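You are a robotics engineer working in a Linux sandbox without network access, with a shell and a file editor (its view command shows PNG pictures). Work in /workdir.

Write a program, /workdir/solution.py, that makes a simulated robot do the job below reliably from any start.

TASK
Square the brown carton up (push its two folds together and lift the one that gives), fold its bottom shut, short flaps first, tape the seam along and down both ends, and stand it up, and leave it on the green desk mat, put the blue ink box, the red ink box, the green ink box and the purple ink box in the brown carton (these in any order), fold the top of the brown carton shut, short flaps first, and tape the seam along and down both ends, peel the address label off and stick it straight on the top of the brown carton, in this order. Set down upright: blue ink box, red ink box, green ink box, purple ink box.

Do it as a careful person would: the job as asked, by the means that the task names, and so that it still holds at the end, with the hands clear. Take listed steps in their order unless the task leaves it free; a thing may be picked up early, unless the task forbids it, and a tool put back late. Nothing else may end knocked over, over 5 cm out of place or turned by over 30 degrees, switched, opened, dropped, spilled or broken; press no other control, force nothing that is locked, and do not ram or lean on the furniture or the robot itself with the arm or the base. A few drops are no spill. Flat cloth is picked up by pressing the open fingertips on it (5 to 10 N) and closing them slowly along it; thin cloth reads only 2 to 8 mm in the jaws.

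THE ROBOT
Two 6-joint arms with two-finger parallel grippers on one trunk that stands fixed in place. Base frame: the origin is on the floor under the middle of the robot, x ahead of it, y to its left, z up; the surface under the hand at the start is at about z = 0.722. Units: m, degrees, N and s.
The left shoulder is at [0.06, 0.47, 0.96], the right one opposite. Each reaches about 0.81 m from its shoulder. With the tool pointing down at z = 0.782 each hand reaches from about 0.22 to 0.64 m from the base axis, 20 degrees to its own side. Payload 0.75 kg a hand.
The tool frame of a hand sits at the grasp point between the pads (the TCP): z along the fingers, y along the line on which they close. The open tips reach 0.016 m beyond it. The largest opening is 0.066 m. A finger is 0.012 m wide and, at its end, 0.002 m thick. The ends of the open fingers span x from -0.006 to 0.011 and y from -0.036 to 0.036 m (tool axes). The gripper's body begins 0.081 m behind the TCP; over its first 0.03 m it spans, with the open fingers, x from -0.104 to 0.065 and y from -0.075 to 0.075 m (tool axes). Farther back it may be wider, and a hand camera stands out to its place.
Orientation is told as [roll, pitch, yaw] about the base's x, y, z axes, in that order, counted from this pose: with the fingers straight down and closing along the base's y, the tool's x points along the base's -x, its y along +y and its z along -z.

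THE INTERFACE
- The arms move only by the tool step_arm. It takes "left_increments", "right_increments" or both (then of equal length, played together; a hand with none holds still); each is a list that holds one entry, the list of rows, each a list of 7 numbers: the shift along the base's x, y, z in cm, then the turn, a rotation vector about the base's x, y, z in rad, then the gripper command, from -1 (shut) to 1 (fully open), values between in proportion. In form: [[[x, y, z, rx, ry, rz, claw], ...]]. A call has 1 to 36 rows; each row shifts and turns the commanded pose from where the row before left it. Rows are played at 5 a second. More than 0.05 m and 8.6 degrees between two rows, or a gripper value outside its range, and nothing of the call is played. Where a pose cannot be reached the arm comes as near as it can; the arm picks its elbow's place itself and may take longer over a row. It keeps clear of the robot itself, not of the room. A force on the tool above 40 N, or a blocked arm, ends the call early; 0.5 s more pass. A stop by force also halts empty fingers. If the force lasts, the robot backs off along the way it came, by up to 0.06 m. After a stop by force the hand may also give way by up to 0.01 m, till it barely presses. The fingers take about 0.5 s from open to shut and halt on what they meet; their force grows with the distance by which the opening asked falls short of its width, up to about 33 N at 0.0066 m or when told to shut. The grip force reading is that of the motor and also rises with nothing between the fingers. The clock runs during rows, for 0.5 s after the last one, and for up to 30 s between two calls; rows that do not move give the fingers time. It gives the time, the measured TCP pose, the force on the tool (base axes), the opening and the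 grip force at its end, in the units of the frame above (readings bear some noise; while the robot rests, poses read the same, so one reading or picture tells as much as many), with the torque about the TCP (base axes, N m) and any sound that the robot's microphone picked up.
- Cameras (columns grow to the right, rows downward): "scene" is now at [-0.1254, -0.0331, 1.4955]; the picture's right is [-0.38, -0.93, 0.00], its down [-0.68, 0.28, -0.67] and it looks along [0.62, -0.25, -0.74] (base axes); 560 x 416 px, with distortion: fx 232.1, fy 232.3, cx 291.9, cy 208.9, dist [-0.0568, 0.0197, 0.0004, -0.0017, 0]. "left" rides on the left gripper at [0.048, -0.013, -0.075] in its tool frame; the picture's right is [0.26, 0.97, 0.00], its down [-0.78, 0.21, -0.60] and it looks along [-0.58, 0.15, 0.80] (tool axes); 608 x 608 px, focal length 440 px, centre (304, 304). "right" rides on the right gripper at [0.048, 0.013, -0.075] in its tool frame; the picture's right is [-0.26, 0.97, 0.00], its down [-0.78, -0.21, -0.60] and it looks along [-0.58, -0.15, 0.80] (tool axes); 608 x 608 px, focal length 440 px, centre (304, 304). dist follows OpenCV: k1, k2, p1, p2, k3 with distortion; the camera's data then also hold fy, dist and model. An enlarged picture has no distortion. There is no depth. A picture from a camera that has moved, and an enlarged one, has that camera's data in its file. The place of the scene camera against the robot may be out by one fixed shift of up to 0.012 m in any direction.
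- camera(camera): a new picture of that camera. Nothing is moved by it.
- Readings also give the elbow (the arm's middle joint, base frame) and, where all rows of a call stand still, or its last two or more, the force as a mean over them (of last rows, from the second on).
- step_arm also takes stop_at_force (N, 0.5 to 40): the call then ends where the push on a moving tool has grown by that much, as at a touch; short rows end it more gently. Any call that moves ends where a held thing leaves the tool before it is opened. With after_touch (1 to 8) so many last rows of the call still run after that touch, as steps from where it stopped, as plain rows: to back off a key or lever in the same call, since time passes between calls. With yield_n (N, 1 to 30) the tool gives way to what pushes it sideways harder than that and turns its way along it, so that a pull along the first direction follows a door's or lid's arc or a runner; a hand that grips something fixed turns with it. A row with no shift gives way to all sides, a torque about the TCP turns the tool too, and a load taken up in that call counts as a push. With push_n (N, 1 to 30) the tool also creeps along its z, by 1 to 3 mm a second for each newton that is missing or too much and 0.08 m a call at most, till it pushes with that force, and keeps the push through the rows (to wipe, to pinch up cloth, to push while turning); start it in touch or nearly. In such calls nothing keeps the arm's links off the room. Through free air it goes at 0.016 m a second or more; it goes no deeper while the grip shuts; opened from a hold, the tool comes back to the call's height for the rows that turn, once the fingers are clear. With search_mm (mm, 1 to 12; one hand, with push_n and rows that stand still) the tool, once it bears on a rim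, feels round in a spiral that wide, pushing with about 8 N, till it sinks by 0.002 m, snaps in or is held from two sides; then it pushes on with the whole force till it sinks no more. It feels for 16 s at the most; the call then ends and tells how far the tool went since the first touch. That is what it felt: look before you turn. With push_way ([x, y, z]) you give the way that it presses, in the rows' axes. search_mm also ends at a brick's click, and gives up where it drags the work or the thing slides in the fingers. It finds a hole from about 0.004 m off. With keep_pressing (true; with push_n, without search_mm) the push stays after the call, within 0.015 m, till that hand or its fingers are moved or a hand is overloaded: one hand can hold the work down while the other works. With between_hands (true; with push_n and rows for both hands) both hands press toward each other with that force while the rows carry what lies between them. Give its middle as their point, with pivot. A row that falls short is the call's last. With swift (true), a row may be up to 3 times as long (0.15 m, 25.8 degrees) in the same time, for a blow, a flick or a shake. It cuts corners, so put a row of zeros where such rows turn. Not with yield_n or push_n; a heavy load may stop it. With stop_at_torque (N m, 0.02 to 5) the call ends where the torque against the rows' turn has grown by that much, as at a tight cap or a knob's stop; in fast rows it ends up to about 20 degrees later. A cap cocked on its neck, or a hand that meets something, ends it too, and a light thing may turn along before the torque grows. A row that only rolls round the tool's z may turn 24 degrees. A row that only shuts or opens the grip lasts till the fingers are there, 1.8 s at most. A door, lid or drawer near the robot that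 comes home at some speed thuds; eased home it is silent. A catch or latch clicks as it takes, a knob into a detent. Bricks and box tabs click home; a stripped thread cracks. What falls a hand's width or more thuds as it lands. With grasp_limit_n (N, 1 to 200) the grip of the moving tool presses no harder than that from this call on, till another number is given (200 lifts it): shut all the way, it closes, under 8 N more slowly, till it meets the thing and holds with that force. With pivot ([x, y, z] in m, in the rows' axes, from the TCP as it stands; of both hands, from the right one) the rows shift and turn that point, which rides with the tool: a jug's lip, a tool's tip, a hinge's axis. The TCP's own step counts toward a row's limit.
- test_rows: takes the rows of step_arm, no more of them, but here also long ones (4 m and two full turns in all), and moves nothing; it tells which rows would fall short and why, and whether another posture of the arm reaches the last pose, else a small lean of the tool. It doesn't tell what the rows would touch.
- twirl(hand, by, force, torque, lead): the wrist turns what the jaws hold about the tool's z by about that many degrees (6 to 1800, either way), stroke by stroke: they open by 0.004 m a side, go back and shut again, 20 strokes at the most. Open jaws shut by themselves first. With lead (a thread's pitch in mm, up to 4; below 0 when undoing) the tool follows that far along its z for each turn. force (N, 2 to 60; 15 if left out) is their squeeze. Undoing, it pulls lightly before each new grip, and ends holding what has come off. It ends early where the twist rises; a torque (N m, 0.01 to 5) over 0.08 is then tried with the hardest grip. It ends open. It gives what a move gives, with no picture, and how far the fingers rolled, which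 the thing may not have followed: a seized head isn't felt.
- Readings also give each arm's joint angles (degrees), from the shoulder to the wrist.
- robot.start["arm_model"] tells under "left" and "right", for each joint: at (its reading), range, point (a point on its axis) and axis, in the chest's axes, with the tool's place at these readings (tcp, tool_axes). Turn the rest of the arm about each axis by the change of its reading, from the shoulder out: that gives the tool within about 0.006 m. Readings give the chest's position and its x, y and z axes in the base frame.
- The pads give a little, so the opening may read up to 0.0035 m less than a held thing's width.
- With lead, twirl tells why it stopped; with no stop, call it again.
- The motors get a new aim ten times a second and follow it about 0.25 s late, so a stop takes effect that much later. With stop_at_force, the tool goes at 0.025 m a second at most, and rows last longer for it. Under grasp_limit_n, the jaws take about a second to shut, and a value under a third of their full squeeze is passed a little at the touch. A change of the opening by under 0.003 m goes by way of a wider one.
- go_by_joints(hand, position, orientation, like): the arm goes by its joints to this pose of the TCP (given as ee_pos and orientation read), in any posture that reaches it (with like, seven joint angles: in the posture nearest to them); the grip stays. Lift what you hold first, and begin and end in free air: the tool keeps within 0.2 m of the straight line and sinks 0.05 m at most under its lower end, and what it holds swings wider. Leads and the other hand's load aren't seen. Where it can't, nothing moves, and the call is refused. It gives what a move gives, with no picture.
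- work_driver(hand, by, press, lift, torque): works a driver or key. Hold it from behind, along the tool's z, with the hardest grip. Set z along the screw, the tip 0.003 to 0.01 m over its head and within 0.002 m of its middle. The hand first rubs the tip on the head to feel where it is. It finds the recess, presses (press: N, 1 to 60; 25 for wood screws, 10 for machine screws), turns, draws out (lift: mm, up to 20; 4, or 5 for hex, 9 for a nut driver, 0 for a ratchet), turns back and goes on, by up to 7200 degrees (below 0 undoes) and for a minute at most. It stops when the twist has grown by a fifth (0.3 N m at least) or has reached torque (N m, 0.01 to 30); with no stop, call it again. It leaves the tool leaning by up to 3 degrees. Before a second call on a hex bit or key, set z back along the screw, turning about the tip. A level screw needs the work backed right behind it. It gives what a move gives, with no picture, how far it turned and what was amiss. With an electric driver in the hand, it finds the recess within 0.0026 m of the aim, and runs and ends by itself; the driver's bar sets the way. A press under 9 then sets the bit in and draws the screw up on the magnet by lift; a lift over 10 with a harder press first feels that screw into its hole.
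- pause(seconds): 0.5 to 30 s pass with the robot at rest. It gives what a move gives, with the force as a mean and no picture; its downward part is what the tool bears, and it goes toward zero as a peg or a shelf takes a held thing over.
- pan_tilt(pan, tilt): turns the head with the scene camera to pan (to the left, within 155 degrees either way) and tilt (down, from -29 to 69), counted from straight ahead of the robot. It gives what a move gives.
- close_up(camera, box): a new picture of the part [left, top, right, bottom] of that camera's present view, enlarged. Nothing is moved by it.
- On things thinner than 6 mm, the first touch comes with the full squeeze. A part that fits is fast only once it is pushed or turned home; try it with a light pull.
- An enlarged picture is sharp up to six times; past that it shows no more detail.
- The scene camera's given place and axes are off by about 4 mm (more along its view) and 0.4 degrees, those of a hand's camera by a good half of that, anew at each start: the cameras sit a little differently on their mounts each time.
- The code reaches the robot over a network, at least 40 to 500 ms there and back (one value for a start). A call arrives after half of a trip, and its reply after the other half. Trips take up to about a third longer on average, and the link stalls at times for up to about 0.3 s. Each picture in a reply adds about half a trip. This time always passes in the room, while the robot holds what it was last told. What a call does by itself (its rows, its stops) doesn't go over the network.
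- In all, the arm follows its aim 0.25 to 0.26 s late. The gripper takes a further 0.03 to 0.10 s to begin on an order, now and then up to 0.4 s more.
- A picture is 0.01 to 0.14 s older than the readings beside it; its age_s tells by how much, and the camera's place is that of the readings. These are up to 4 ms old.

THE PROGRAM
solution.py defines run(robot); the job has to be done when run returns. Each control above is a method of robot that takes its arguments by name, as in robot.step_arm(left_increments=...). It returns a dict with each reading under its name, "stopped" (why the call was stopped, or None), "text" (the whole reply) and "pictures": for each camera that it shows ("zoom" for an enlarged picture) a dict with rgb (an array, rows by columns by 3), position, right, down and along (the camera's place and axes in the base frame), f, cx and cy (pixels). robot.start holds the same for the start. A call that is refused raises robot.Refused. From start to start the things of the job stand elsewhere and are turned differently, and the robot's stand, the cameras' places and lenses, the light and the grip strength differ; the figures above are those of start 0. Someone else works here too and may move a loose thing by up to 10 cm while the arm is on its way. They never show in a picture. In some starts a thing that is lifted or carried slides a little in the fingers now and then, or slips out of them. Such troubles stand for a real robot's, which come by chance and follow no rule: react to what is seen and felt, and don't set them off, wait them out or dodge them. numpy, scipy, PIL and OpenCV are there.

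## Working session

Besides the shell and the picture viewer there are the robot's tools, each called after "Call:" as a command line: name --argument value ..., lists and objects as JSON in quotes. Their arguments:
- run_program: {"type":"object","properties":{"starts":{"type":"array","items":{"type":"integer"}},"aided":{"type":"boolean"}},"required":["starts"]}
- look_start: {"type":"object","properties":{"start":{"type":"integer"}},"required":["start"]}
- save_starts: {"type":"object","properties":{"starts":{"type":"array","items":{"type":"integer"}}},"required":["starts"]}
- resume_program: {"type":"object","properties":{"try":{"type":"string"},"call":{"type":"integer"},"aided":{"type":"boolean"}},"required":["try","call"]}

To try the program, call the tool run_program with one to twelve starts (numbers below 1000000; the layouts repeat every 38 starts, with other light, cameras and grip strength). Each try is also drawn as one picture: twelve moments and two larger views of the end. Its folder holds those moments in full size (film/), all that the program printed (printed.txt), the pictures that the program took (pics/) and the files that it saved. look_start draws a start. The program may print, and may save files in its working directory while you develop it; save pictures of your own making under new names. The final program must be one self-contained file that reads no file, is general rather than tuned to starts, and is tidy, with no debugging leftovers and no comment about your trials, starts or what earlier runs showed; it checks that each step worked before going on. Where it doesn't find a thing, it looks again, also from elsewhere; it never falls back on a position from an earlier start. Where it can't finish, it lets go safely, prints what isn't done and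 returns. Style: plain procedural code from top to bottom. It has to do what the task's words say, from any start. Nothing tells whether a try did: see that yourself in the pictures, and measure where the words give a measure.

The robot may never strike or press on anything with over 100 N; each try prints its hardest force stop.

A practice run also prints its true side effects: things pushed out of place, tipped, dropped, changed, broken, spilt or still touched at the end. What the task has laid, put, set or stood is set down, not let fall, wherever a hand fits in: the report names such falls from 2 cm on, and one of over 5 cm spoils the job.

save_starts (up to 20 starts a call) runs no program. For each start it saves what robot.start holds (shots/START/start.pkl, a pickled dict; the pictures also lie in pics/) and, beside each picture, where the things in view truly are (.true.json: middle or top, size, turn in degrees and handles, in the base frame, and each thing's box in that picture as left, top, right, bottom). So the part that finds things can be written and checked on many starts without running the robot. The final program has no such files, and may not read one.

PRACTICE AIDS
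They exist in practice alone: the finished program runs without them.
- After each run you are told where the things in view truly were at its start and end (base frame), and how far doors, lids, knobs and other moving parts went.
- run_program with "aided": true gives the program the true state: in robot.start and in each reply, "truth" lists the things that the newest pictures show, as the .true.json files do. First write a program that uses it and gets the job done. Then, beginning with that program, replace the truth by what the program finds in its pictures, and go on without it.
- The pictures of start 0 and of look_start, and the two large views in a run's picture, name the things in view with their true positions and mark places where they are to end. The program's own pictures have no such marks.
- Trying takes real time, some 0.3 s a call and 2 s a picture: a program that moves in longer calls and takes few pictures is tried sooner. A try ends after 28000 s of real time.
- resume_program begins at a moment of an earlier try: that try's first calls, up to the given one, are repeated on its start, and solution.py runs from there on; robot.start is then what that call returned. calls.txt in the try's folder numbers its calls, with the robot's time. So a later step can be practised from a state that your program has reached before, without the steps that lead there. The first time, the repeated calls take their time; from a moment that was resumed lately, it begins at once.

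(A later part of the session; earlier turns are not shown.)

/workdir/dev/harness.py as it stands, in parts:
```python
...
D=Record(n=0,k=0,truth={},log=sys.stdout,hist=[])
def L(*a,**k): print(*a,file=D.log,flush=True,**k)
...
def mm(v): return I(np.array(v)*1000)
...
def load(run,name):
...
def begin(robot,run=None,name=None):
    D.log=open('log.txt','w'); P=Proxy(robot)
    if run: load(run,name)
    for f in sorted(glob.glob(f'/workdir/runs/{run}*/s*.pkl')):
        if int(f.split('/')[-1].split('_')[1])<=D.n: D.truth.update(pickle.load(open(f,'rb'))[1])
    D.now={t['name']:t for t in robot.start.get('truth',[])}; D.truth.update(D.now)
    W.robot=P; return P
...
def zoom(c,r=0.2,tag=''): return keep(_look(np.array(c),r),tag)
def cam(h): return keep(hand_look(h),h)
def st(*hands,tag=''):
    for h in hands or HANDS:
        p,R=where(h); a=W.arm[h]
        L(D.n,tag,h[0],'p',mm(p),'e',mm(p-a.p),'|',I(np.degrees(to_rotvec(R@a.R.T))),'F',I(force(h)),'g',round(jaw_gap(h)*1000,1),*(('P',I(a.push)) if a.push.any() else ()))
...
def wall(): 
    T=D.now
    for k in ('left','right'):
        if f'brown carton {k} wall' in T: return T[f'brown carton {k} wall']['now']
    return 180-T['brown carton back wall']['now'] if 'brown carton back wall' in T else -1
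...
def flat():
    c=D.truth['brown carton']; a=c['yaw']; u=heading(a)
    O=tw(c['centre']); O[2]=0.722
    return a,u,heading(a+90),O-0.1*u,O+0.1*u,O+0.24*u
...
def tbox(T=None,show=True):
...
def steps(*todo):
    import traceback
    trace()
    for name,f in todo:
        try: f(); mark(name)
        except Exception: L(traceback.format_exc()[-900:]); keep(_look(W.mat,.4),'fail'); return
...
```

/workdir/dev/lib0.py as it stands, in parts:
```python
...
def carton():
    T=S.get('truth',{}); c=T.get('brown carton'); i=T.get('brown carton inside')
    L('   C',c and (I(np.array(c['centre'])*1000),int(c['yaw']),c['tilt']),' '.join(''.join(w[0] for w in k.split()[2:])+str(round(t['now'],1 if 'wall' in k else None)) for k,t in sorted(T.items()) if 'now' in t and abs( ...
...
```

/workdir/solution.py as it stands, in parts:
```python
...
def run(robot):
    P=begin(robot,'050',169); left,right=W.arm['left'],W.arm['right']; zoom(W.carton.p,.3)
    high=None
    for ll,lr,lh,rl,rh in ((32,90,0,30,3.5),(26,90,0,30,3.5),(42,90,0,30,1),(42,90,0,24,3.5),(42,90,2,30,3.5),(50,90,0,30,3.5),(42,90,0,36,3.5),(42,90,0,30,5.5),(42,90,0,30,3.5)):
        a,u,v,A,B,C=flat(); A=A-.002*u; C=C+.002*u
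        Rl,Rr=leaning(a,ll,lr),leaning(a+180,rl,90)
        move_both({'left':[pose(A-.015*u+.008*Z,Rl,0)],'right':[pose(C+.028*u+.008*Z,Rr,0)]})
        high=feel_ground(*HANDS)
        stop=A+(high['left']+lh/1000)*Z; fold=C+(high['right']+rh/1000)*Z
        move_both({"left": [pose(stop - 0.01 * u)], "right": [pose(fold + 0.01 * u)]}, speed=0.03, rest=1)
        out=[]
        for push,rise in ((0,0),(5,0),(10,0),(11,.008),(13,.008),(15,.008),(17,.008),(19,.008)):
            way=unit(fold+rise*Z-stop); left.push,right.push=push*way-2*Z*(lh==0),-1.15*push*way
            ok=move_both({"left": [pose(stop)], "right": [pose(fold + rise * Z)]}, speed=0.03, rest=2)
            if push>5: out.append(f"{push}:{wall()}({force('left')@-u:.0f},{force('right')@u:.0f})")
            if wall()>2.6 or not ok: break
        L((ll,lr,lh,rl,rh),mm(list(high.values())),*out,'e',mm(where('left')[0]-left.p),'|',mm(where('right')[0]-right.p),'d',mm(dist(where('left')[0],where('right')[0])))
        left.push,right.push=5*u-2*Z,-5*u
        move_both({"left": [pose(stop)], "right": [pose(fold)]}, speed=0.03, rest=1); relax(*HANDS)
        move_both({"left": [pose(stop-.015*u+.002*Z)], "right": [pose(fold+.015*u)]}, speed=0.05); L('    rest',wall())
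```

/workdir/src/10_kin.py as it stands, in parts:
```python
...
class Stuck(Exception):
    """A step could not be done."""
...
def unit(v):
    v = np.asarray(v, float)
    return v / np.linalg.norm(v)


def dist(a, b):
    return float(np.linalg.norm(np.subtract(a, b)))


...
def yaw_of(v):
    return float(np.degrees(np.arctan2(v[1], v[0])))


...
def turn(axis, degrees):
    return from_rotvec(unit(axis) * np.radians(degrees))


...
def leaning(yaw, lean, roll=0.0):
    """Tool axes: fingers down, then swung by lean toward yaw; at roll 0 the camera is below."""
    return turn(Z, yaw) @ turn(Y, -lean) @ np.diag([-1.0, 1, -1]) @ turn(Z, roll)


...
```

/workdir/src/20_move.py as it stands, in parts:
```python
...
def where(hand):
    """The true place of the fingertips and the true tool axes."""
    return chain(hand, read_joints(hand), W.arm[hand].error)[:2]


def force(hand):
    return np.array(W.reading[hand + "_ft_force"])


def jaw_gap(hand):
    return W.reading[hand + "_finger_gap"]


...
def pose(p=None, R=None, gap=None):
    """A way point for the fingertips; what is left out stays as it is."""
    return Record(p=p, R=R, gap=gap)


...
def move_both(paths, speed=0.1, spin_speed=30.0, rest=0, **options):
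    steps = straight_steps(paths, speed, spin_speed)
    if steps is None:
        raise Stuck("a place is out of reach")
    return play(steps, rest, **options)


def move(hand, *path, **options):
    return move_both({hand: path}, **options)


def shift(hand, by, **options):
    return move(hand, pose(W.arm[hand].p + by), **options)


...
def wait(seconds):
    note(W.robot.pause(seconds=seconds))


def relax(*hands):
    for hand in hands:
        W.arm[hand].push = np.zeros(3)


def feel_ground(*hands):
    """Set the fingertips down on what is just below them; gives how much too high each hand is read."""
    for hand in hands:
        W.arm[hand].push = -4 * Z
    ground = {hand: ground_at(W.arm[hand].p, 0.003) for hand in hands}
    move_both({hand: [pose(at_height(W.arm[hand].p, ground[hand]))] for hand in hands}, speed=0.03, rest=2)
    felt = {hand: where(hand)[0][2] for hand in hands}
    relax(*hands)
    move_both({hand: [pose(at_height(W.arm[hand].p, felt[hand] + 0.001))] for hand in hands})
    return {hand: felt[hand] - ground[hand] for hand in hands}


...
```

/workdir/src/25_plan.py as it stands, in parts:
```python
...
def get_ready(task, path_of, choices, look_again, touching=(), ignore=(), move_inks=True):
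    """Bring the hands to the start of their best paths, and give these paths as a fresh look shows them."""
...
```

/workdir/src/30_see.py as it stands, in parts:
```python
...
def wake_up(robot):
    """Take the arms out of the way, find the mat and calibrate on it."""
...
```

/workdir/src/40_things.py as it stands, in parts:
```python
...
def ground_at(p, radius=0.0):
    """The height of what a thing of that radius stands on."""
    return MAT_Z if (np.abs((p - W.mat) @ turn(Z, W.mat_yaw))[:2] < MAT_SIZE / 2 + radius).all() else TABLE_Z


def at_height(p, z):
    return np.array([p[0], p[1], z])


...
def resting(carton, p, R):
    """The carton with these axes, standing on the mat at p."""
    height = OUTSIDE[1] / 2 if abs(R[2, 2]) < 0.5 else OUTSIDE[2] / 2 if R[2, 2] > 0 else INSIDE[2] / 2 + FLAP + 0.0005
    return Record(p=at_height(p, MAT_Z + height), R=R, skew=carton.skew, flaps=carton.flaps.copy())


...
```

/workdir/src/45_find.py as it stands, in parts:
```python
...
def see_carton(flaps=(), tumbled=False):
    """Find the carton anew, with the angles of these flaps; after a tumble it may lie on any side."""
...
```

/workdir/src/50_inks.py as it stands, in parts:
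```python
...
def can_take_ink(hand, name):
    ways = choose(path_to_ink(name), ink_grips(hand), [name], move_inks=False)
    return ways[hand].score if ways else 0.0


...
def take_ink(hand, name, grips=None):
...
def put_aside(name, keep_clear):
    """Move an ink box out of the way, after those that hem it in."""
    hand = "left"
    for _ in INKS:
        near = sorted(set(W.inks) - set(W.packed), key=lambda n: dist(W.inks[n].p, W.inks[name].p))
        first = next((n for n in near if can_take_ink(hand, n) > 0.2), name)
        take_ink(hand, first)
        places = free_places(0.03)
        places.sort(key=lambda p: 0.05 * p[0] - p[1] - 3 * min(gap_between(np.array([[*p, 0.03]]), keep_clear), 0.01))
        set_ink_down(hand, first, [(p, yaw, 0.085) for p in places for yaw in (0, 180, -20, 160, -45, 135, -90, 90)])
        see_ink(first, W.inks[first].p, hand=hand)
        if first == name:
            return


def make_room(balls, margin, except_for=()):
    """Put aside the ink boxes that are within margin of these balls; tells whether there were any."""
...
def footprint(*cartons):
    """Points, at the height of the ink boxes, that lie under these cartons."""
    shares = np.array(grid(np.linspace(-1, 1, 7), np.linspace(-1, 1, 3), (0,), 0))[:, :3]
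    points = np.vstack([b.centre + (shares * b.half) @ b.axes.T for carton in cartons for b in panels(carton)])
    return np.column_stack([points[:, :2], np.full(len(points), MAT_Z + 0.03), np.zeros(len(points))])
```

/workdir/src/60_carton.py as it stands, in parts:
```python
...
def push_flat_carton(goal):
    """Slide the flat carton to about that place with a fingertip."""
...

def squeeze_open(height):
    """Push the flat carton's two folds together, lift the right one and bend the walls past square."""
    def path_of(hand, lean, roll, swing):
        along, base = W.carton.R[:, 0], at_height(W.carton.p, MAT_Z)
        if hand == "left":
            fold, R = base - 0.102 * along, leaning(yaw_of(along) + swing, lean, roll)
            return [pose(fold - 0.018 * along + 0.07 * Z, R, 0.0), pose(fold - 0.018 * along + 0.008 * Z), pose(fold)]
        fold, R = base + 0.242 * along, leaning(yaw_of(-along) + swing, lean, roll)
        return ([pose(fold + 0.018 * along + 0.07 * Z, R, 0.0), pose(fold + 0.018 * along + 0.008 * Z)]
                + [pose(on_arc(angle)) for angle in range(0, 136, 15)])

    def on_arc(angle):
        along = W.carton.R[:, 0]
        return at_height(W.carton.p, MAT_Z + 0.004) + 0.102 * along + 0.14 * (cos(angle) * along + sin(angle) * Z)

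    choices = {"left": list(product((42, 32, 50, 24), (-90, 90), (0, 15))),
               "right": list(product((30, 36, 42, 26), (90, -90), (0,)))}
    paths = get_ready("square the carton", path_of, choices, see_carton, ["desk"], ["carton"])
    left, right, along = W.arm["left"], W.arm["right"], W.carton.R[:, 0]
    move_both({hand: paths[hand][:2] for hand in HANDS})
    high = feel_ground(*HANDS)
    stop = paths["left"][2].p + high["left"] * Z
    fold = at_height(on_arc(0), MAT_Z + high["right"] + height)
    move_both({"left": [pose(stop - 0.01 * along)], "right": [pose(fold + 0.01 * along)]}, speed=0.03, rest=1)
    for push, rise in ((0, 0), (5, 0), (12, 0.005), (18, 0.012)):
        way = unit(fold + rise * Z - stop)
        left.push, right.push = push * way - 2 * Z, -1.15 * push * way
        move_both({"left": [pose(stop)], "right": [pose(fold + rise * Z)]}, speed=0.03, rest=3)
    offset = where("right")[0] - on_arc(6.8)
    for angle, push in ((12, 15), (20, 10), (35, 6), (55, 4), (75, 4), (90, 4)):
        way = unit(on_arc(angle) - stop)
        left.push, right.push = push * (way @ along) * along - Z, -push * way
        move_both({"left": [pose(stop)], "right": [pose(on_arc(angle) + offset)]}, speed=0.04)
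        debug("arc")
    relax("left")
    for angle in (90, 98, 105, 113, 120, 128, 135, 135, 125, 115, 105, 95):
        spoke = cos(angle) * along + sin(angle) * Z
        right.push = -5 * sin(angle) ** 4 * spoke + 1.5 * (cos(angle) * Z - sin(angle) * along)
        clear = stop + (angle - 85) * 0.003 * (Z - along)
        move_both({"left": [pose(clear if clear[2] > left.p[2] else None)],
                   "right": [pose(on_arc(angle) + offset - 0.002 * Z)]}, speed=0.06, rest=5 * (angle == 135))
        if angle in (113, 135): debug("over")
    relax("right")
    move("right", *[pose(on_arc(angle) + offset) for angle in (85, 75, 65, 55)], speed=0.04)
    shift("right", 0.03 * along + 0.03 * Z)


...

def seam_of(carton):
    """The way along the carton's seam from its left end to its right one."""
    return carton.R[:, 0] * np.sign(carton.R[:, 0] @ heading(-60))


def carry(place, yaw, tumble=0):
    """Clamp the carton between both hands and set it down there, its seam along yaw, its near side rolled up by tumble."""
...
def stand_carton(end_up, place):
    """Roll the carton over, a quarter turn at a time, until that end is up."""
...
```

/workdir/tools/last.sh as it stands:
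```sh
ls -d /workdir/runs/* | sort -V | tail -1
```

Call:
resume_program --try "050_start11" --call 169 --aided true

```text
start 11: the program crashed; ended at 289 s after 5 calls; force stops 0; side effects: none; picture: runs/051_start11/film.png
truly, at the start (base frame, m): brown carton middle [0.534, -0.275, 0.724], turned -119.0 degrees; green desk mat top [0.52, -0.24, 0.722], turned -90.0 degrees; blue ink box middle [0.451, -0.017, 0.752], turned 8.0 degrees; brown carton inside top [0.491, -0.25, 0.795], turned -119.0 degrees; red ink box middle [0.516, 0.042, 0.751], turned -163.0 degrees; green ink box middle [0.37, 0.028, 0.751], turned -7.0 degrees; purple ink box middle [0.469, 0.122, 0.751], turned 163.0 degrees; address label middle [0.612, 0.061, 0.795], turned -104.0 degrees; brown carton left bottom flap middle [0.473, -0.206, 0.73], turned to 0.0 degrees (shut 90.0, open 0.0); brown carton front bottom flap middle [0.455, -0.23, 0.724], turned to 0.0 degrees (shut 90.0, open 0.0); brown carton back bottom flap middle [0.386, -0.352, 0.733], turned to 0.0 degrees (shut 90.0, open 0.0); brown carton left wall middle [0.549, -0.248, 0.73], turned to 2.0 degrees (shut 90.0, open 0.0); brown carton back wall middle [0.466, -0.397, 0.733], turned to 178.0 degrees (shut 90.0, open 0.0); brown carton left top flap middle [0.625, -0.291, 0.73], turned to 0.0 degrees (shut 90.0, open 0.0); label feeder middle [0.651, 0.052, 0.757], turned -104.0 degrees; brown carton front top flap middle [0.614, -0.319, 0.724], turned to 0.0 degrees (shut 90.0, open 0.0)
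truly, at the end (base frame, m): brown carton middle [0.456, -0.19, 0.724], turned -87.0 degrees; green desk mat top [0.52, -0.24, 0.722], turned -90.0 degrees; blue ink box middle [0.361, 0.136, 0.751], turned 90.0 degrees; brown carton inside top [0.406, -0.193, 0.796], turned -87.0 degrees; red ink box middle [0.516, 0.042, 0.751], turned -163.0 degrees; green ink box middle [0.523, 0.135, 0.751], turned -90.0 degrees; purple ink box middle [0.469, 0.122, 0.751], turned 163.0 degrees; address label middle [0.612, 0.061, 0.795], turned -104.0 degrees; brown carton right wall middle [0.465, -0.36, 0.726], turned to 2.0 degrees (shut 90.0, open 0.0); brown carton left wall middle [0.454, -0.16, 0.73], turned to 2.0 degrees (shut 90.0, open 0.0); brown carton back wall middle [0.463, -0.33, 0.733], turned to 178.0 degrees (shut 90.0, open 0.0); brown carton left bottom flap middle [0.367, -0.165, 0.73], turned to 0.1 degrees (shut 90.0, open 0.0); brown carton left top flap middle [0.541, -0.155, 0.73], turned to 0.1 degrees (shut 90.0, open 0.0); brown carton back top flap middle [0.554, -0.325, 0.732], turned to 0.6 degrees (shut 90.0, open 0.0); brown carton back bottom flap middle [0.372, -0.335, 0.732], turned to 0.8 degrees (shut 90.0, open 0.0); brown carton front bottom flap middle [0.364, -0.195, 0.724], turned to -0.1 degrees (shut 90.0, open 0.0)
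truly, parts that move: brown carton left bottom flap turns from 90 (shut) to 0 (open) degrees: 0 at the start, 0 to 0.1 on the way, 0.1 at the end; brown carton front bottom flap turns from 90 (shut) to 0 (open) degrees: 0 at the start, -0.1 to 0 on the way, -0.1 at the end; brown carton back bottom flap turns from 90 (shut) to 0 (open) degrees: 0 at the start, 0 to 0.8 on the way, 0.8 at the end; brown carton left wall turns from 90 (shut) to 0 (open) degrees: 2 at the start, 2 to 2 on the way, 2 at the end; brown carton back wall turns from 90 (shut) to 0 (open) degrees: 178 at the start, 178 to 178 on the way, 178 at the end; brown carton left top flap turns from 90 (shut) to 0 (open) degrees: 0 at the start, 0 to 0.1 on the way, 0.1 at the end; brown carton front top flap turns from 90 (shut) to 0 (open) degrees: 0 at the start, -0.1 to 0 on the way, -0 at the end; brown carton back top flap turns from 90 (shut) to 0 (open) degrees: 0 at the start, 0 to 0.6 on the way, 0.6 at the end
Traceback (most recent call last):
  File "solution.py", line 16, in run
    ok=move_both({"left": [pose(stop)], "right": [pose(fold + rise * Z)]}, speed=0.03, rest=2)
  File "/workdir/src/20_move.py", line 107, in move_both
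    raise Stuck("a place is out of reach")
harness.Stuck: a place is out of reach
```

```bash
cd /workdir; D=$(sh tools/last.sh); cat $D/log.txt | cut -c1-200; tail -c 600 $D/printed.txt
```

```text
Traceback (most recent call last):
  File "solution.py", line 16, in run
    ok=move_both({"left": [pose(stop)], "right": [pose(fold + rise * Z)]}, speed=0.03, rest=2)
  File "/workdir/src/20_move.py", line 107, in move_both
    raise Stuck("a place is out of reach")
harness.Stuck: a place is out of reach
```

```bash
cd /workdir && sed -i 's/((32,90,0,30,3.5),(26,90,0,30,3.5),/((36,90,0,30,3.5),/' solution.py
```

```text
(no output)
```

Call:
resume_program --try "050_start11" --call 169 --aided true

```text
start 11: the program ran to its end; ended at 398 s after 90 calls; force stops 0; side effects: none; picture: runs/052_start11/film.png
truly, at the start (base frame, m): brown carton middle [0.534, -0.275, 0.724], turned -119.0 degrees; green desk mat top [0.52, -0.24, 0.722], turned -90.0 degrees; blue ink box middle [0.451, -0.017, 0.752], turned 8.0 degrees; brown carton inside top [0.491, -0.25, 0.795], turned -119.0 degrees; red ink box middle [0.516, 0.042, 0.751], turned -163.0 degrees; green ink box middle [0.37, 0.028, 0.751], turned -7.0 degrees; purple ink box middle [0.469, 0.122, 0.751], turned 163.0 degrees; address label middle [0.612, 0.061, 0.795], turned -104.0 degrees; brown carton left bottom flap middle [0.473, -0.206, 0.73], turned to 0.0 degrees (shut 90.0, open 0.0); brown carton front bottom flap middle [0.455, -0.23, 0.724], turned to 0.0 degrees (shut 90.0, open 0.0); brown carton back bottom flap middle [0.386, -0.352, 0.733], turned to 0.0 degrees (shut 90.0, open 0.0); brown carton left wall middle [0.549, -0.248, 0.73], turned to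 2.0 degrees (shut 90.0, open 0.0); brown carton back wall middle [0.466, -0.397, 0.733], turned to 178.0 degrees (shut 90.0, open 0.0); brown carton left top flap middle [0.625, -0.291, 0.73], turned to 0.0 degrees (shut 90.0, open 0.0); label feeder middle [0.651, 0.052, 0.757], turned -104.0 degrees; brown carton front top flap middle [0.614, -0.319, 0.724], turned to 0.0 degrees (shut 90.0, open 0.0)
truly, at the end (base frame, m): brown carton middle [0.446, -0.164, 0.724], turned -90.0 degrees; green desk mat top [0.52, -0.24, 0.722], turned -90.0 degrees; blue ink box middle [0.361, 0.136, 0.751], turned 90.0 degrees; brown carton inside top [0.396, -0.164, 0.795], turned -90.0 degrees; red ink box middle [0.523, 0.044, 0.751], turned -158.0 degrees; green ink box middle [0.523, 0.135, 0.751], turned -90.0 degrees; purple ink box middle [0.469, 0.122, 0.751], turned 163.0 degrees; address label middle [0.612, 0.061, 0.795], turned -104.0 degrees; brown carton left wall middle [0.446, -0.134, 0.73], turned to 2.0 degrees (shut 90.0, open 0.0); brown carton right wall middle [0.447, -0.334, 0.726], turned to 2.0 degrees (shut 90.0, open 0.0); brown carton left bottom flap middle [0.358, -0.134, 0.73], turned to 0.1 degrees (shut 90.0, open 0.0); brown carton left top flap middle [0.533, -0.133, 0.73], turned to 0.1 degrees (shut 90.0, open 0.0); brown carton back wall middle [0.447, -0.304, 0.733], turned to 178.0 degrees (shut 90.0, open 0.0); brown carton front bottom flap middle [0.355, -0.164, 0.724], turned to 0.0 degrees (shut 90.0, open 0.0); brown carton front top flap middle [0.537, -0.163, 0.724], turned to 0.0 degrees (shut 90.0, open 0.0); brown carton back top flap middle [0.538, -0.303, 0.732], turned to 0.4 degrees (shut 90.0, open 0.0)
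truly, parts that move: brown carton left bottom flap turns from 90 (shut) to 0 (open) degrees: 0 at the start, 0 to 0.1 on the way, 0.1 at the end; brown carton front bottom flap turns from 90 (shut) to 0 (open) degrees: 0 at the start, -0.1 to 0 on the way, 0 at the end; brown carton back bottom flap turns from 90 (shut) to 0 (open) degrees: 0 at the start, 0 to 0.8 on the way, 0.5 at the end; brown carton left wall turns from 90 (shut) to 0 (open) degrees: 2 at the start, 2 to 5.9 on the way, 2 at the end; brown carton back wall turns from 90 (shut) to 0 (open) degrees: 178 at the start, 174.1 to 178 on the way, 178 at the end; brown carton left top flap turns from 90 (shut) to 0 (open) degrees: 0 at the start, 0 to 0.1 on the way, 0.1 at the end; brown carton front top flap turns from 90 (shut) to 0 (open) degrees: 0 at the start, 0 to 0 on the way, 0 at the end; brown carton right wall turns from 90 (shut) to 0 (open) degrees: 2 at the start, 2 to 5.9 on the way, 2 at the end
```

```bash
cd /workdir; D=$(sh tools/last.sh); cat $D/log.txt | cut -c1-200; tail -c 600 $D/printed.txt
```

```text
(36, 90, 0, 30, 3.5) 2 2 10:2.0(2,12) 11:2.0(16,10) 13:2.0(17,13) 15:5.9(23,14) e 3 1 0 | -1 6 5 d 340
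    rest 2.0
(42, 90, 0, 30, 1) 2 2 10:2.0(11,9) 11:2.0(19,10) 13:2.1(17,12) 15:4.7(19,15) e 3 1 0 | -2 5 5 d 340
    rest 2.0
(42, 90, 0, 24, 3.5) 3 2 10:2.0(19,9) 11:2.2(7,11) 13:4.4(9,12) e 2 2 -1 | -2 6 3 d 340
    rest 2.0
(42, 90, 2, 30, 3.5) 3 2 10:2.0(16,11) 11:2.5(13,12) 13:4.8(13,13) e 0 -1 0 | -1 3 4 d 340
    rest 2.0
(50, 90, 0, 30, 3.5) 3 2 10:2.0(11,11) 11:3.4(9,11) e 1 0 0 | -1 4 5 d 340
    rest 2.0
(42, 90, 0, 36, 3.5) 3 2 10:2.0(7,9) 11:2.0(11,11) 13:4.0(9,12) e 4 1 0 | -2 6 4 d 340
    rest 2.0
(42, 90, 0, 30, 5.5) 2 1 10:2.0(11,10) 11:2.0(15,10) 13:5.0(12,12) e 2 0 0 | -1 4 3 d 341
    rest 2.0
(42, 90, 0, 30, 3.5) 3 2 10:2.0(14,9) 11:2.0(13,10) 13:4.8(11,14) e 3 1 0 | -1 5 3 d 340
    rest 2.0
```

```bash
cd /workdir
cat > solution.py <<'E'
import sys; sys.path.insert(0,'/workdir/dev')
from harness import *
def run(robot):
    P=begin(robot,'050',169); left,right=W.arm['left'],W.arm['right']; zoom(W.carton.p,.3)
    todo=((43,30,3),(43,30,7),(43,24,5),(43,36,5),(43,30,5))
    for k,(ll,rl,rh) in enumerate(todo):
        a,u,v,A,B,C=flat(); A=A-.002*u; C=C+.002*u
        Rl,Rr=leaning(a,ll,90),leaning(a+180,rl,90); g=.013/sin(rl); fk=g/2*(sin(rl)*Z-cos(rl)*u)
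        move_both({'left':[pose(A-.015*u+.008*Z,Rl,0)],'right':[pose(C+.028*u+.012*Z,Rr,0)]})
        high=feel_ground(*HANDS)
        stop=A+(high['left'])*Z; fold=C+(high['right']+rh/1000)*Z+fk
        move_both({"left": [pose(stop - 0.01 * u)], "right": [pose(fold + 0.03 * u,gap=g),pose(fold+.01*u)]}, speed=0.03, rest=1)
        out=[]
        for push,rise in ((0,0),(5,0),(10,0),(11,.008),(13,.008),(15,.008),(17,.008),(19,.008)):
            way=unit(fold+rise*Z-stop); left.push,right.push=push*way-2*Z,-1.15*push*way
            ok=move_both({"left": [pose(stop)], "right": [pose(fold + rise * Z)]}, speed=0.03, rest=2)
            if push>5: out.append(f"{push}:{wall()}({force('left')@-u:.0f},{force('right')@u:.0f})")
            if wall()>2.6 or not ok: break
        L((ll,rl,rh),mm(list(high.values())),*out,'e',mm(where('left')[0]-left.p),'|',mm(where('right')[0]-right.p),'gap',mm([g,jaw_gap('right')]))
        if k==len(todo)-1: break
        left.push,right.push=5*u-2*Z,-5*u
        move_both({"left": [pose(stop)], "right": [pose(fold)]}, speed=0.03, rest=1); relax(*HANDS)
        move_both({"left": [pose(stop-.015*u+.002*Z)], "right": [pose(fold+.04*u)]}, speed=0.05)
    if wall()<2.6: return
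    def arc(t): return fold+.14*((cos(t)-1)*u+(sin(t)-sin(2))*Z)
    for angle, push in ((8,17),(12, 17), (20, 15), (35, 10), (55, 7), (75, 5), (90, 4)):
        way = unit(arc(angle)-fk - stop)
        left.push, right.push = push * (way @ u) * u - 2*Z, -push * way
        move_both({"left": [pose(stop)], "right": [pose(arc(angle))]}, speed=0.04); st(); L(angle,wall())
    cam('right'); zoom(B+.05*Z,.25)
    def top(t): return at_height(arc(t),MAT_Z+high['right']+.0074+.14*sin(t)-fk[2])
    right.push=-7*Z-2*u; move('right',pose(top(90)),rest=2); st('right')
    relax('left'); move('left',pose(stop-.03*u+.02*Z),pose(stop-.13*u+.15*Z)); tbox()
    for angle in (100,110,120,128,135,120,105,90):
        right.push=-7*Z*sin(angle)**3-2*u*sin(angle)**4
        move('right',pose(top(angle)),speed=.05,rest=10*(angle==135)); st('right'); tbox()
        if angle==135: zoom(B+.05*Z,.25)
    relax('right'); move('right',*[pose(top(t)+.003*Z) for t in (85,75,65)],speed=.04); shift('right',.04*u+.03*Z); zoom(B+.05*Z,.25); tbox()
E
```

```text
(no output)
```

Call:
resume_program --try "050_start11" --call 169 --aided true

```text
start 11: the program ran to its end; ended at 396 s after 81 calls; force stops 0; side effects: none; picture: runs/053_start11/film.png
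truly, at the start (base frame, m): brown carton middle [0.534, -0.275, 0.724], turned -119.0 degrees; green desk mat top [0.52, -0.24, 0.722], turned -90.0 degrees; blue ink box middle [0.451, -0.017, 0.752], turned 8.0 degrees; brown carton inside top [0.491, -0.25, 0.795], turned -119.0 degrees; red ink box middle [0.516, 0.042, 0.751], turned -163.0 degrees; green ink box middle [0.37, 0.028, 0.751], turned -7.0 degrees; purple ink box middle [0.469, 0.122, 0.751], turned 163.0 degrees; address label middle [0.612, 0.061, 0.795], turned -104.0 degrees; brown carton left bottom flap middle [0.473, -0.206, 0.73], turned to 0.0 degrees (shut 90.0, open 0.0); brown carton front bottom flap middle [0.455, -0.23, 0.724], turned to 0.0 degrees (shut 90.0, open 0.0); brown carton back bottom flap middle [0.386, -0.352, 0.733], turned to 0.0 degrees (shut 90.0, open 0.0); brown carton left wall middle [0.549, -0.248, 0.73], turned to 2.0 degrees (shut 90.0, open 0.0); brown carton back wall middle [0.466, -0.397, 0.733], turned to 178.0 degrees (shut 90.0, open 0.0); brown carton left top flap middle [0.625, -0.291, 0.73], turned to 0.0 degrees (shut 90.0, open 0.0); label feeder middle [0.651, 0.052, 0.757], turned -104.0 degrees; brown carton front top flap middle [0.614, -0.319, 0.724], turned to 0.0 degrees (shut 90.0, open 0.0)
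truly, at the end (base frame, m): brown carton middle [0.451, -0.179, 0.724], turned -88.0 degrees; green desk mat top [0.52, -0.24, 0.722], turned -90.0 degrees; blue ink box middle [0.361, 0.136, 0.751], turned 90.0 degrees; red ink box middle [0.522, 0.043, 0.751], turned -156.0 degrees; green ink box middle [0.523, 0.135, 0.751], turned -90.0 degrees; purple ink box middle [0.469, 0.122, 0.751], turned 163.0 degrees; address label middle [0.612, 0.061, 0.795], turned -104.0 degrees; brown carton right wall middle [0.457, -0.312, 0.787], turned to 63.3 degrees (shut 90.0, open 0.0); brown carton back wall middle [0.454, -0.242, 0.853], turned to 116.7 degrees (shut 90.0, open 0.0); brown carton right bottom flap middle [0.369, -0.316, 0.787], turned to -0.1 degrees (shut 90.0, open 0.0); brown carton right top flap middle [0.544, -0.309, 0.787], turned to -0.0 degrees (shut 90.0, open 0.0); brown carton back bottom flap middle [0.363, -0.246, 0.852], turned to 0.6 degrees (shut 90.0, open 0.0); brown carton back top flap middle [0.545, -0.238, 0.852], turned to 0.4 degrees (shut 90.0, open 0.0); brown carton left wall middle [0.448, -0.109, 0.789], turned to 63.3 degrees (shut 90.0, open 0.0); brown carton left bottom flap middle [0.361, -0.113, 0.789], turned to 0.1 degrees (shut 90.0, open 0.0); brown carton left top flap middle [0.536, -0.105, 0.789], turned to 0.1 degrees (shut 90.0, open 0.0)
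truly, parts that move: brown carton left bottom flap turns from 90 (shut) to 0 (open) degrees: 0 at the start, 0 to 0.1 on the way, 0.1 at the end; brown carton front bottom flap turns from 90 (shut) to 0 (open) degrees: 0 at the start, -0.1 to 0 on the way, 0 at the end; brown carton back bottom flap turns from 90 (shut) to 0 (open) degrees: 0 at the start, 0 to 0.8 on the way, 0.6 at the end; brown carton left wall turns from 90 (shut) to 0 (open) degrees: 2 at the start, 2 to 135 on the way, 63.3 at the end; brown carton back wall turns from 90 (shut) to 0 (open) degrees: 178 at the start, 45 to 178 on the way, 116.7 at the end; brown carton left top flap turns from 90 (shut) to 0 (open) degrees: 0 at the start, 0 to 0.1 on the way, 0.1 at the end; brown carton front top flap turns from 90 (shut) to 0 (open) degrees: 0 at the start, 0 to 0.1 on the way, 0.1 at the end; brown carton right wall turns from 90 (shut) to 0 (open) degrees: 2 at the start, 2 to 135 on the way, 63.3 at the end
```

```bash
cd /workdir; D=$(sh tools/last.sh); cat $D/log.txt | cut -c1-160; tail -c 600 $D/printed.txt
```

```text
(43, 30, 3) 5 2 10:2.0(18,10) 11:2.2(13,10) 13:4.3(14,13) e 2 1 -2 | -1 7 4 gap 26 28
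(43, 30, 7) 2 2 10:2.0(8,10) 11:2.0(12,10) 13:2.0(17,13) 15:2.0(12,13) 17:2.0(10,16) 19:5.5(13,18) e 4 0 0 | -3 7 5 gap 26 29
(43, 24, 5) 6 2 10:2.0(14,8) 11:2.0(14,10) 13:3.7(22,13) e -3 -1 -3 | -2 6 5 gap 32 35
(43, 36, 5) 6 3 10:2.0(7,8) 11:2.0(12,11) 13:5.1(15,12) e -3 -2 -2 | -1 5 5 gap 22 24
(43, 30, 5) 3 2 10:2.0(7,10) 11:2.0(17,10) 13:2.0(20,12) 15:3.3(12,14) e 1 0 0 | -2 6 4 gap 26 28
228  l p 446 -77 725 e 1 0 0 | 0 0 0 F 2 10 2 g 0.0 P 1 -17 -2
228  r p 454 -403 753 e -2 6 3 | 1 0 0 F 2 -13 -5 g 28.3 P -1 17 -1
8 6.9
229  l p 446 -77 724 e 1 1 0 | 0 0 0 F 4 10 1 g 0.0 P 1 -17 -2
229  r p 456 -402 764 e 0 5 4 | 1 0 0 F 5 -13 -5 g 28.1 P -1 17 -1
12 8.0
230  l p 446 -78 725 e 1 0 0 | 0 0 0 F 4 10 2 g 0.0 P 1 -15 -2
230  r p 456 -401 781 e 0 1 3 | 0 0 0 F 6 -13 -4 g 27.8 P -1 15 -2
20 9.3
231  l p 446 -78 724 e 1 0 0 | 0 0 0 F 6 4 3 g 0.0 P 0 -10 -2
231  r p 457 -394 814 e 1 -9 3 | 0 0 -1 F 4 -12 -2 g 27.7 P 0 10 -2
35 9.3
232  l p 448 -76 724 e 3 2 -1 | 0 0 0 F 0 4 -2 g 0.0 P 0 -6 -2
232  r p 454 -347 849 e 0 4 4 | 0 0 1 F 2 -3 -2 g 26.5 P 0 6 -3
55 53.3
233  l p 448 -77 725 e 3 1 1 | 0 0 0 F 0 4 3 g 0.0 P 0 -4 -2
233  r p 452 -304 869 e -1 3 3 | 0 0 1 F 1 -3 -4 g 26.3 P 0 4 -2
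75 74.3
234  l p 447 -77 725 e 2 1 0 | 0 0 0 F -2 7 4 g 0.0 P 0 -3 -2
234  r p 454 -270 876 e 2 0 6 | 0 -1 1 F -6 -3 2 g 26.2 P 0 3 -2
90 88.3
237  r p 455 -266 874 e 3 4 9 | 1 0 0 F -2 -3 15 g 24.8 P 0 2 -7
   B 447 -177 795 yaw -87.2 up [  0 -90   0] skew 90.3 bb1
239  r p 453 -239 872 e 2 7 9 | 1 -1 0 F -4 -1 13 g 24.5 P 0 2 -7
   B 447 -163 794 yaw -87.1 up [  0 -90   0] skew 101.3 bb1
240  r p 450 -216 865 e 0 7 9 | 1 -1 1 F -4 0 8 g 24.7 P 0 2 -6
   B 446 -152 791 yaw -87.3 up [  0 -90   0] skew 111.2 bb1
241  r p 449 -192 853 e 0 8 7 | 1 -1 0 F -4 1 8 g 24.7 P 0 1 -5
   B 445 -140 785 yaw -87.2 up [  0 -90   0] skew 122.3 bb1
242  r p 448 -176 843 e -1 8 7 | 1 -1 1 F -5 -1 6 g 25.2 P 0 1 -3
   B 445 -133 779 yaw -87.2 up [  0 -90   0] skew 130.4 bb1
243  r p 451 -171 834 e 3 1 10 | 1 -1 0 F -6 -4 12 g 25.2 P 0 0 -2
   B 445 -131 775 yaw -87.3 up [  0 -90   0] skew 135.0 bb1
245  r p 447 -196 850 e -2 5 4 | 0 -1 1 F 7 4 -1 g 25.4 P 0 1 -5
   B 445 -147 783 yaw -87.3 up [  0 -90   0] skew 125.2 bb1
246  r p 446 -226 865 e -4 8 5 | 0 0 1 F 4 3 1 g 25.1 P 0 2 -6
   B 445 -162 791 yaw -87.2 up [  0 -90   0] skew 111.4 bb1
247  r p 449 -261 874 e -3 9 9 | 1 -1 1 F 3 3 7 g 24.8 P 0 2 -7
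   B 446 -179 795 yaw -87.3 up [  0 -90   0] skew 96.5 bb1
   B 450 -211 788 yaw -87.6 up [  0 -90   0] skew 63.3 bb1
```

```bash
cd /workdir && python3 - <<'E'
p='src/20_move.py'; s=open(p).read()
s=s.replace('''def feel_ground(*hands):''','''def to_lower_tip(R, gap):
    """From the middle between the fingertips to the lower one."""
    return -gap / 2 * R[:, 1] * np.sign(R[2, 1])


def feel_ground(*hands):''')
s=s.replace('''    for hand in hands:
        W.arm[hand].push = -4 * Z
    ground = {hand: ground_at(W.arm[hand].p, 0.003) for hand in hands}
''','''    ground = {}
    for hand in hands:
        arm = W.arm[hand]
        tip = to_lower_tip(arm.R, arm.gap)
        arm.push, ground[hand] = -4 * Z, ground_at(arm.p + tip, 0.003) - tip[2]
''')
open(p,'w').write(s)
p='src/60_carton.py'; s=open(p).read()
a=s.index('def squeeze_open'); b=s.index('def seam_of')
s=s[:a]+'''def squeeze_open(height):
    """Push the flat carton's two folds together, lift the right one and bend the walls past square.

    The right jaws stand a little open: the lower fingertip pushes the fold, the upper one holds it down later."""
    def right_fold(skew):
        along = W.carton.R[:, 0]
        return at_height(W.carton.p, MAT_Z + height) + 0.102 * along + 0.14 * (cos(skew) * along + (sin(skew) - sin(2)) * Z)

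    def path_of(hand, lean, roll, swing):
        out = W.carton.R[:, 0] * (1 if hand == "right" else -1)
        R, gap = leaning(yaw_of(-out) + swing, lean, roll), 0.013 / sin(lean) * (hand == "right")
        tips = [right_fold(skew) for skew in range(2, 136, 19)] if gap else [at_height(W.carton.p, MAT_Z) + 0.102 * out]
        beside = at_height(tips[0], MAT_Z) + 0.018 * out
        beside += 0.012 * out * (ground_at(beside, 0.006) != ground_at(beside, -0.006))
        return [pose(tip - to_lower_tip(R, gap), R, gap) for tip in (beside + 0.07 * Z, beside + 0.008 * Z, *tips)]

    choices = {"left": [(lean, roll, swing) for lean, swing in ((45, 0), (41, 0), (49, 0), (49, 12)) for roll in (-90, 90)],
               "right": list(product((30, 36, 25), (90, -90), (0,)))}
    paths = get_ready("square the carton", path_of, choices, see_carton, ["desk"], ["carton"])
    left, right, along = W.arm["left"], W.arm["right"], W.carton.R[:, 0]
    move_both({hand: paths[hand][:2] for hand in HANDS})
    high = feel_ground(*HANDS)
    stop, to_tool = paths["left"][2].p + high["left"] * Z, high["right"] * Z - to_lower_tip(right.R, right.gap)
    move_both({"left": [pose(stop - 0.01 * along)], "right": [pose(right_fold(2) + to_tool + 0.01 * along)]}, 0.03, rest=1)
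    for skew, push in ((2, 0), (2, 5), (2, 11), (5, 17), (12, 18), (20, 18), (28, 16), (38, 12), (55, 7), (75, 5), (90, 4)):
        way = unit(right_fold(skew) - stop)
        left.push, right.push = push * (way @ along) * along - 2 * Z, -1.15 * push * way
        gave = move_both({"left": [pose(stop)], "right": [pose(right_fold(skew) + to_tool)]}, 0.04, rest=2 * (skew < 10))
        if not gave or (right.p - where("right")[0]) @ way > 0.02:
            gave = False
            break
    if gave:
        to_tool = at_height(to_tool, high["right"] - height)
        right.push = -7 * Z - 2 * along
        move("right", pose(right_fold(90) + to_tool), rest=2)
        relax("left")
        move("left", pose(stop - 0.03 * along + 0.03 * Z), pose(stop - 0.12 * along + 0.16 * Z))
        for skew in (100, 110, 120, 128, 134, 120, 105, 90):
            right.push = -7 * sin(skew) ** 3 * Z - 2 * sin(skew) ** 4 * along
            move("right", pose(right_fold(skew) + to_tool), speed=0.05)
            if skew == 134:
                wait(10)
        relax("right")
        move("right", *[pose(right_fold(skew) + to_tool + 0.003 * Z) for skew in (80, 70, 60)], speed=0.04)
        shift("right", 0.04 * along + 0.03 * Z)
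    else:
        left.push, right.push = 6 * along - 2 * Z, -6 * along
        move_both({"left": [pose(stop)], "right": [pose(right_fold(skew) + to_tool) for skew in (20, 3)]}, 0.04)
        relax(*HANDS)
        move_both({hand: paths[hand][1::-1] for hand in HANDS}, 0.05)


def square_up():
    lying = turn(Z, -90) @ turn(X, -90)
    goal = resting(W.carton, [max(W.spot[0], W.desk_front + 0.11), max(W.spot[1] - 0.07, W.mat[1] + 0.02)], lying)
    make_room(footprint(W.carton), 0.025)
    make_room(np.array([[*W.spot, 0.17]]), 0.0)
    make_room(footprint(goal, resting(goal, (goal.p + W.carton.p) / 2, W.carton.R)), 0.06)
    for height in (0.0035, 0.002, 0.005, 0.0035, 0.001, 0.0065):
        push_flat_carton(goal)
        squeeze_open(height)
        W.carton.skew = 70.0
        see_carton()
        if W.carton.skew > 30:
            return
        W.carton.skew = 2.0
        see_carton()
    raise Stuck("the carton does not open")


'''+s[b:]
open(p,'w').write(s)
p='src/50_inks.py'; s=open(p).read()
s=s.replace('''    hand = "left"
    for _ in INKS:
        near = sorted(set(W.inks) - set(W.packed), key=lambda n: dist(W.inks[n].p, W.inks[name].p))
        first = next((n for n in near if can_take_ink(hand, n) > 0.2), name)
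        take_ink(hand, first)
''','''    hand = "left"
    near = sorted(set(W.inks) - set(W.packed), key=lambda n: dist(W.inks[n].p, W.inks[name].p))
    while name in near:
        first = next((n for n in near if can_take_ink(hand, n) > 0.2), name)
        near.remove(first)
        take_ink(hand, first)
''').replace('''        if first == name:
            return
''','')
open(p,'w').write(s)
E
cat > solution.py <<'E'
import sys; sys.path.insert(0,'/workdir/dev')
from harness import *
def run(robot):
    P=begin(robot); D.tags={'carry'}
    steps(('cal',lambda:wake_up(P)),('survey',survey),('square',square_up),('up',lambda:stand_carton(BOTTOM,W.spot)),('yaw',lambda:carry(W.spot,-35)))
E
python3 - <<'E'
import json,glob
for s in range(38):
    T={}
    for f in glob.glob(f'/workdir/shots/{s}/pics/*.true.json'):
        d=json.load(open(f)); d=d if isinstance(d,list) else d.get('things',d)
        for t in d: T[t['name']]=t
    m=T.get('green desk mat'); print(s,m and (m.get('top') or m.get('centre'))[:2],T['brown carton']['yaw'] if 'brown carton' in T else None,end=' | ')
E
```

```text
0 [0.42, -0.19] -82.0 | 1 [0.42, -0.09] None | 2 [0.47, -0.14] -90.0 | 3 [0.42, -0.19] -97.0 | 4 [0.47, -0.24] -72.0 | 5 [0.42, -0.14] -104.0 | 6 [0.42, -0.14] -84.0 | 7 [0.42, -0.19] -83.0 | 8 [0.37, -0.19] -110.0 | 9 [0.42, -0.19] -90.0 | 10 [0.47, -0.14] None | 11 [0.52, -0.24] -119.0 | 12 [0.42, -0.09] None | 13 [0.47, -0.14] -92.0 | 14 [0.42, -0.09] -82.0 | 15 [0.47, -0.14] -75.0 | 16 [0.47, -0.14] -100.0 | 17 [0.42, -0.19] -70.0 | 18 [0.47, -0.09] -96.0 | 19 [0.47, -0.24] -87.0 | 20 [0.47, -0.14] -91.0 | 21 [0.42, -0.24] None | 22 [0.42, -0.19] -116.0 | 23 [0.47, -0.14] -75.0 | 24 [0.42, -0.09] -78.0 | 25 [0.52, -0.09] -84.0 | 26 [0.42, -0.24] -93.0 | 27 [0.42, -0.09] -108.0 | 28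 [0.42, -0.09] -97.0 | 29 [0.47, -0.24] None | 30 [0.47, -0.24] -97.0 | 31 [0.42, -0.19] -59.0 | 32 [0.47, -0.14] -90.0 | 33 [0.47, -0.19] -88.0 | 34 [0.52, -0.24] -117.0 | 35 [0.42, -0.19] None | 36 [0.42, -0.19] -100.0 | 37 [0.42, -0.09] -91.0 | 
```

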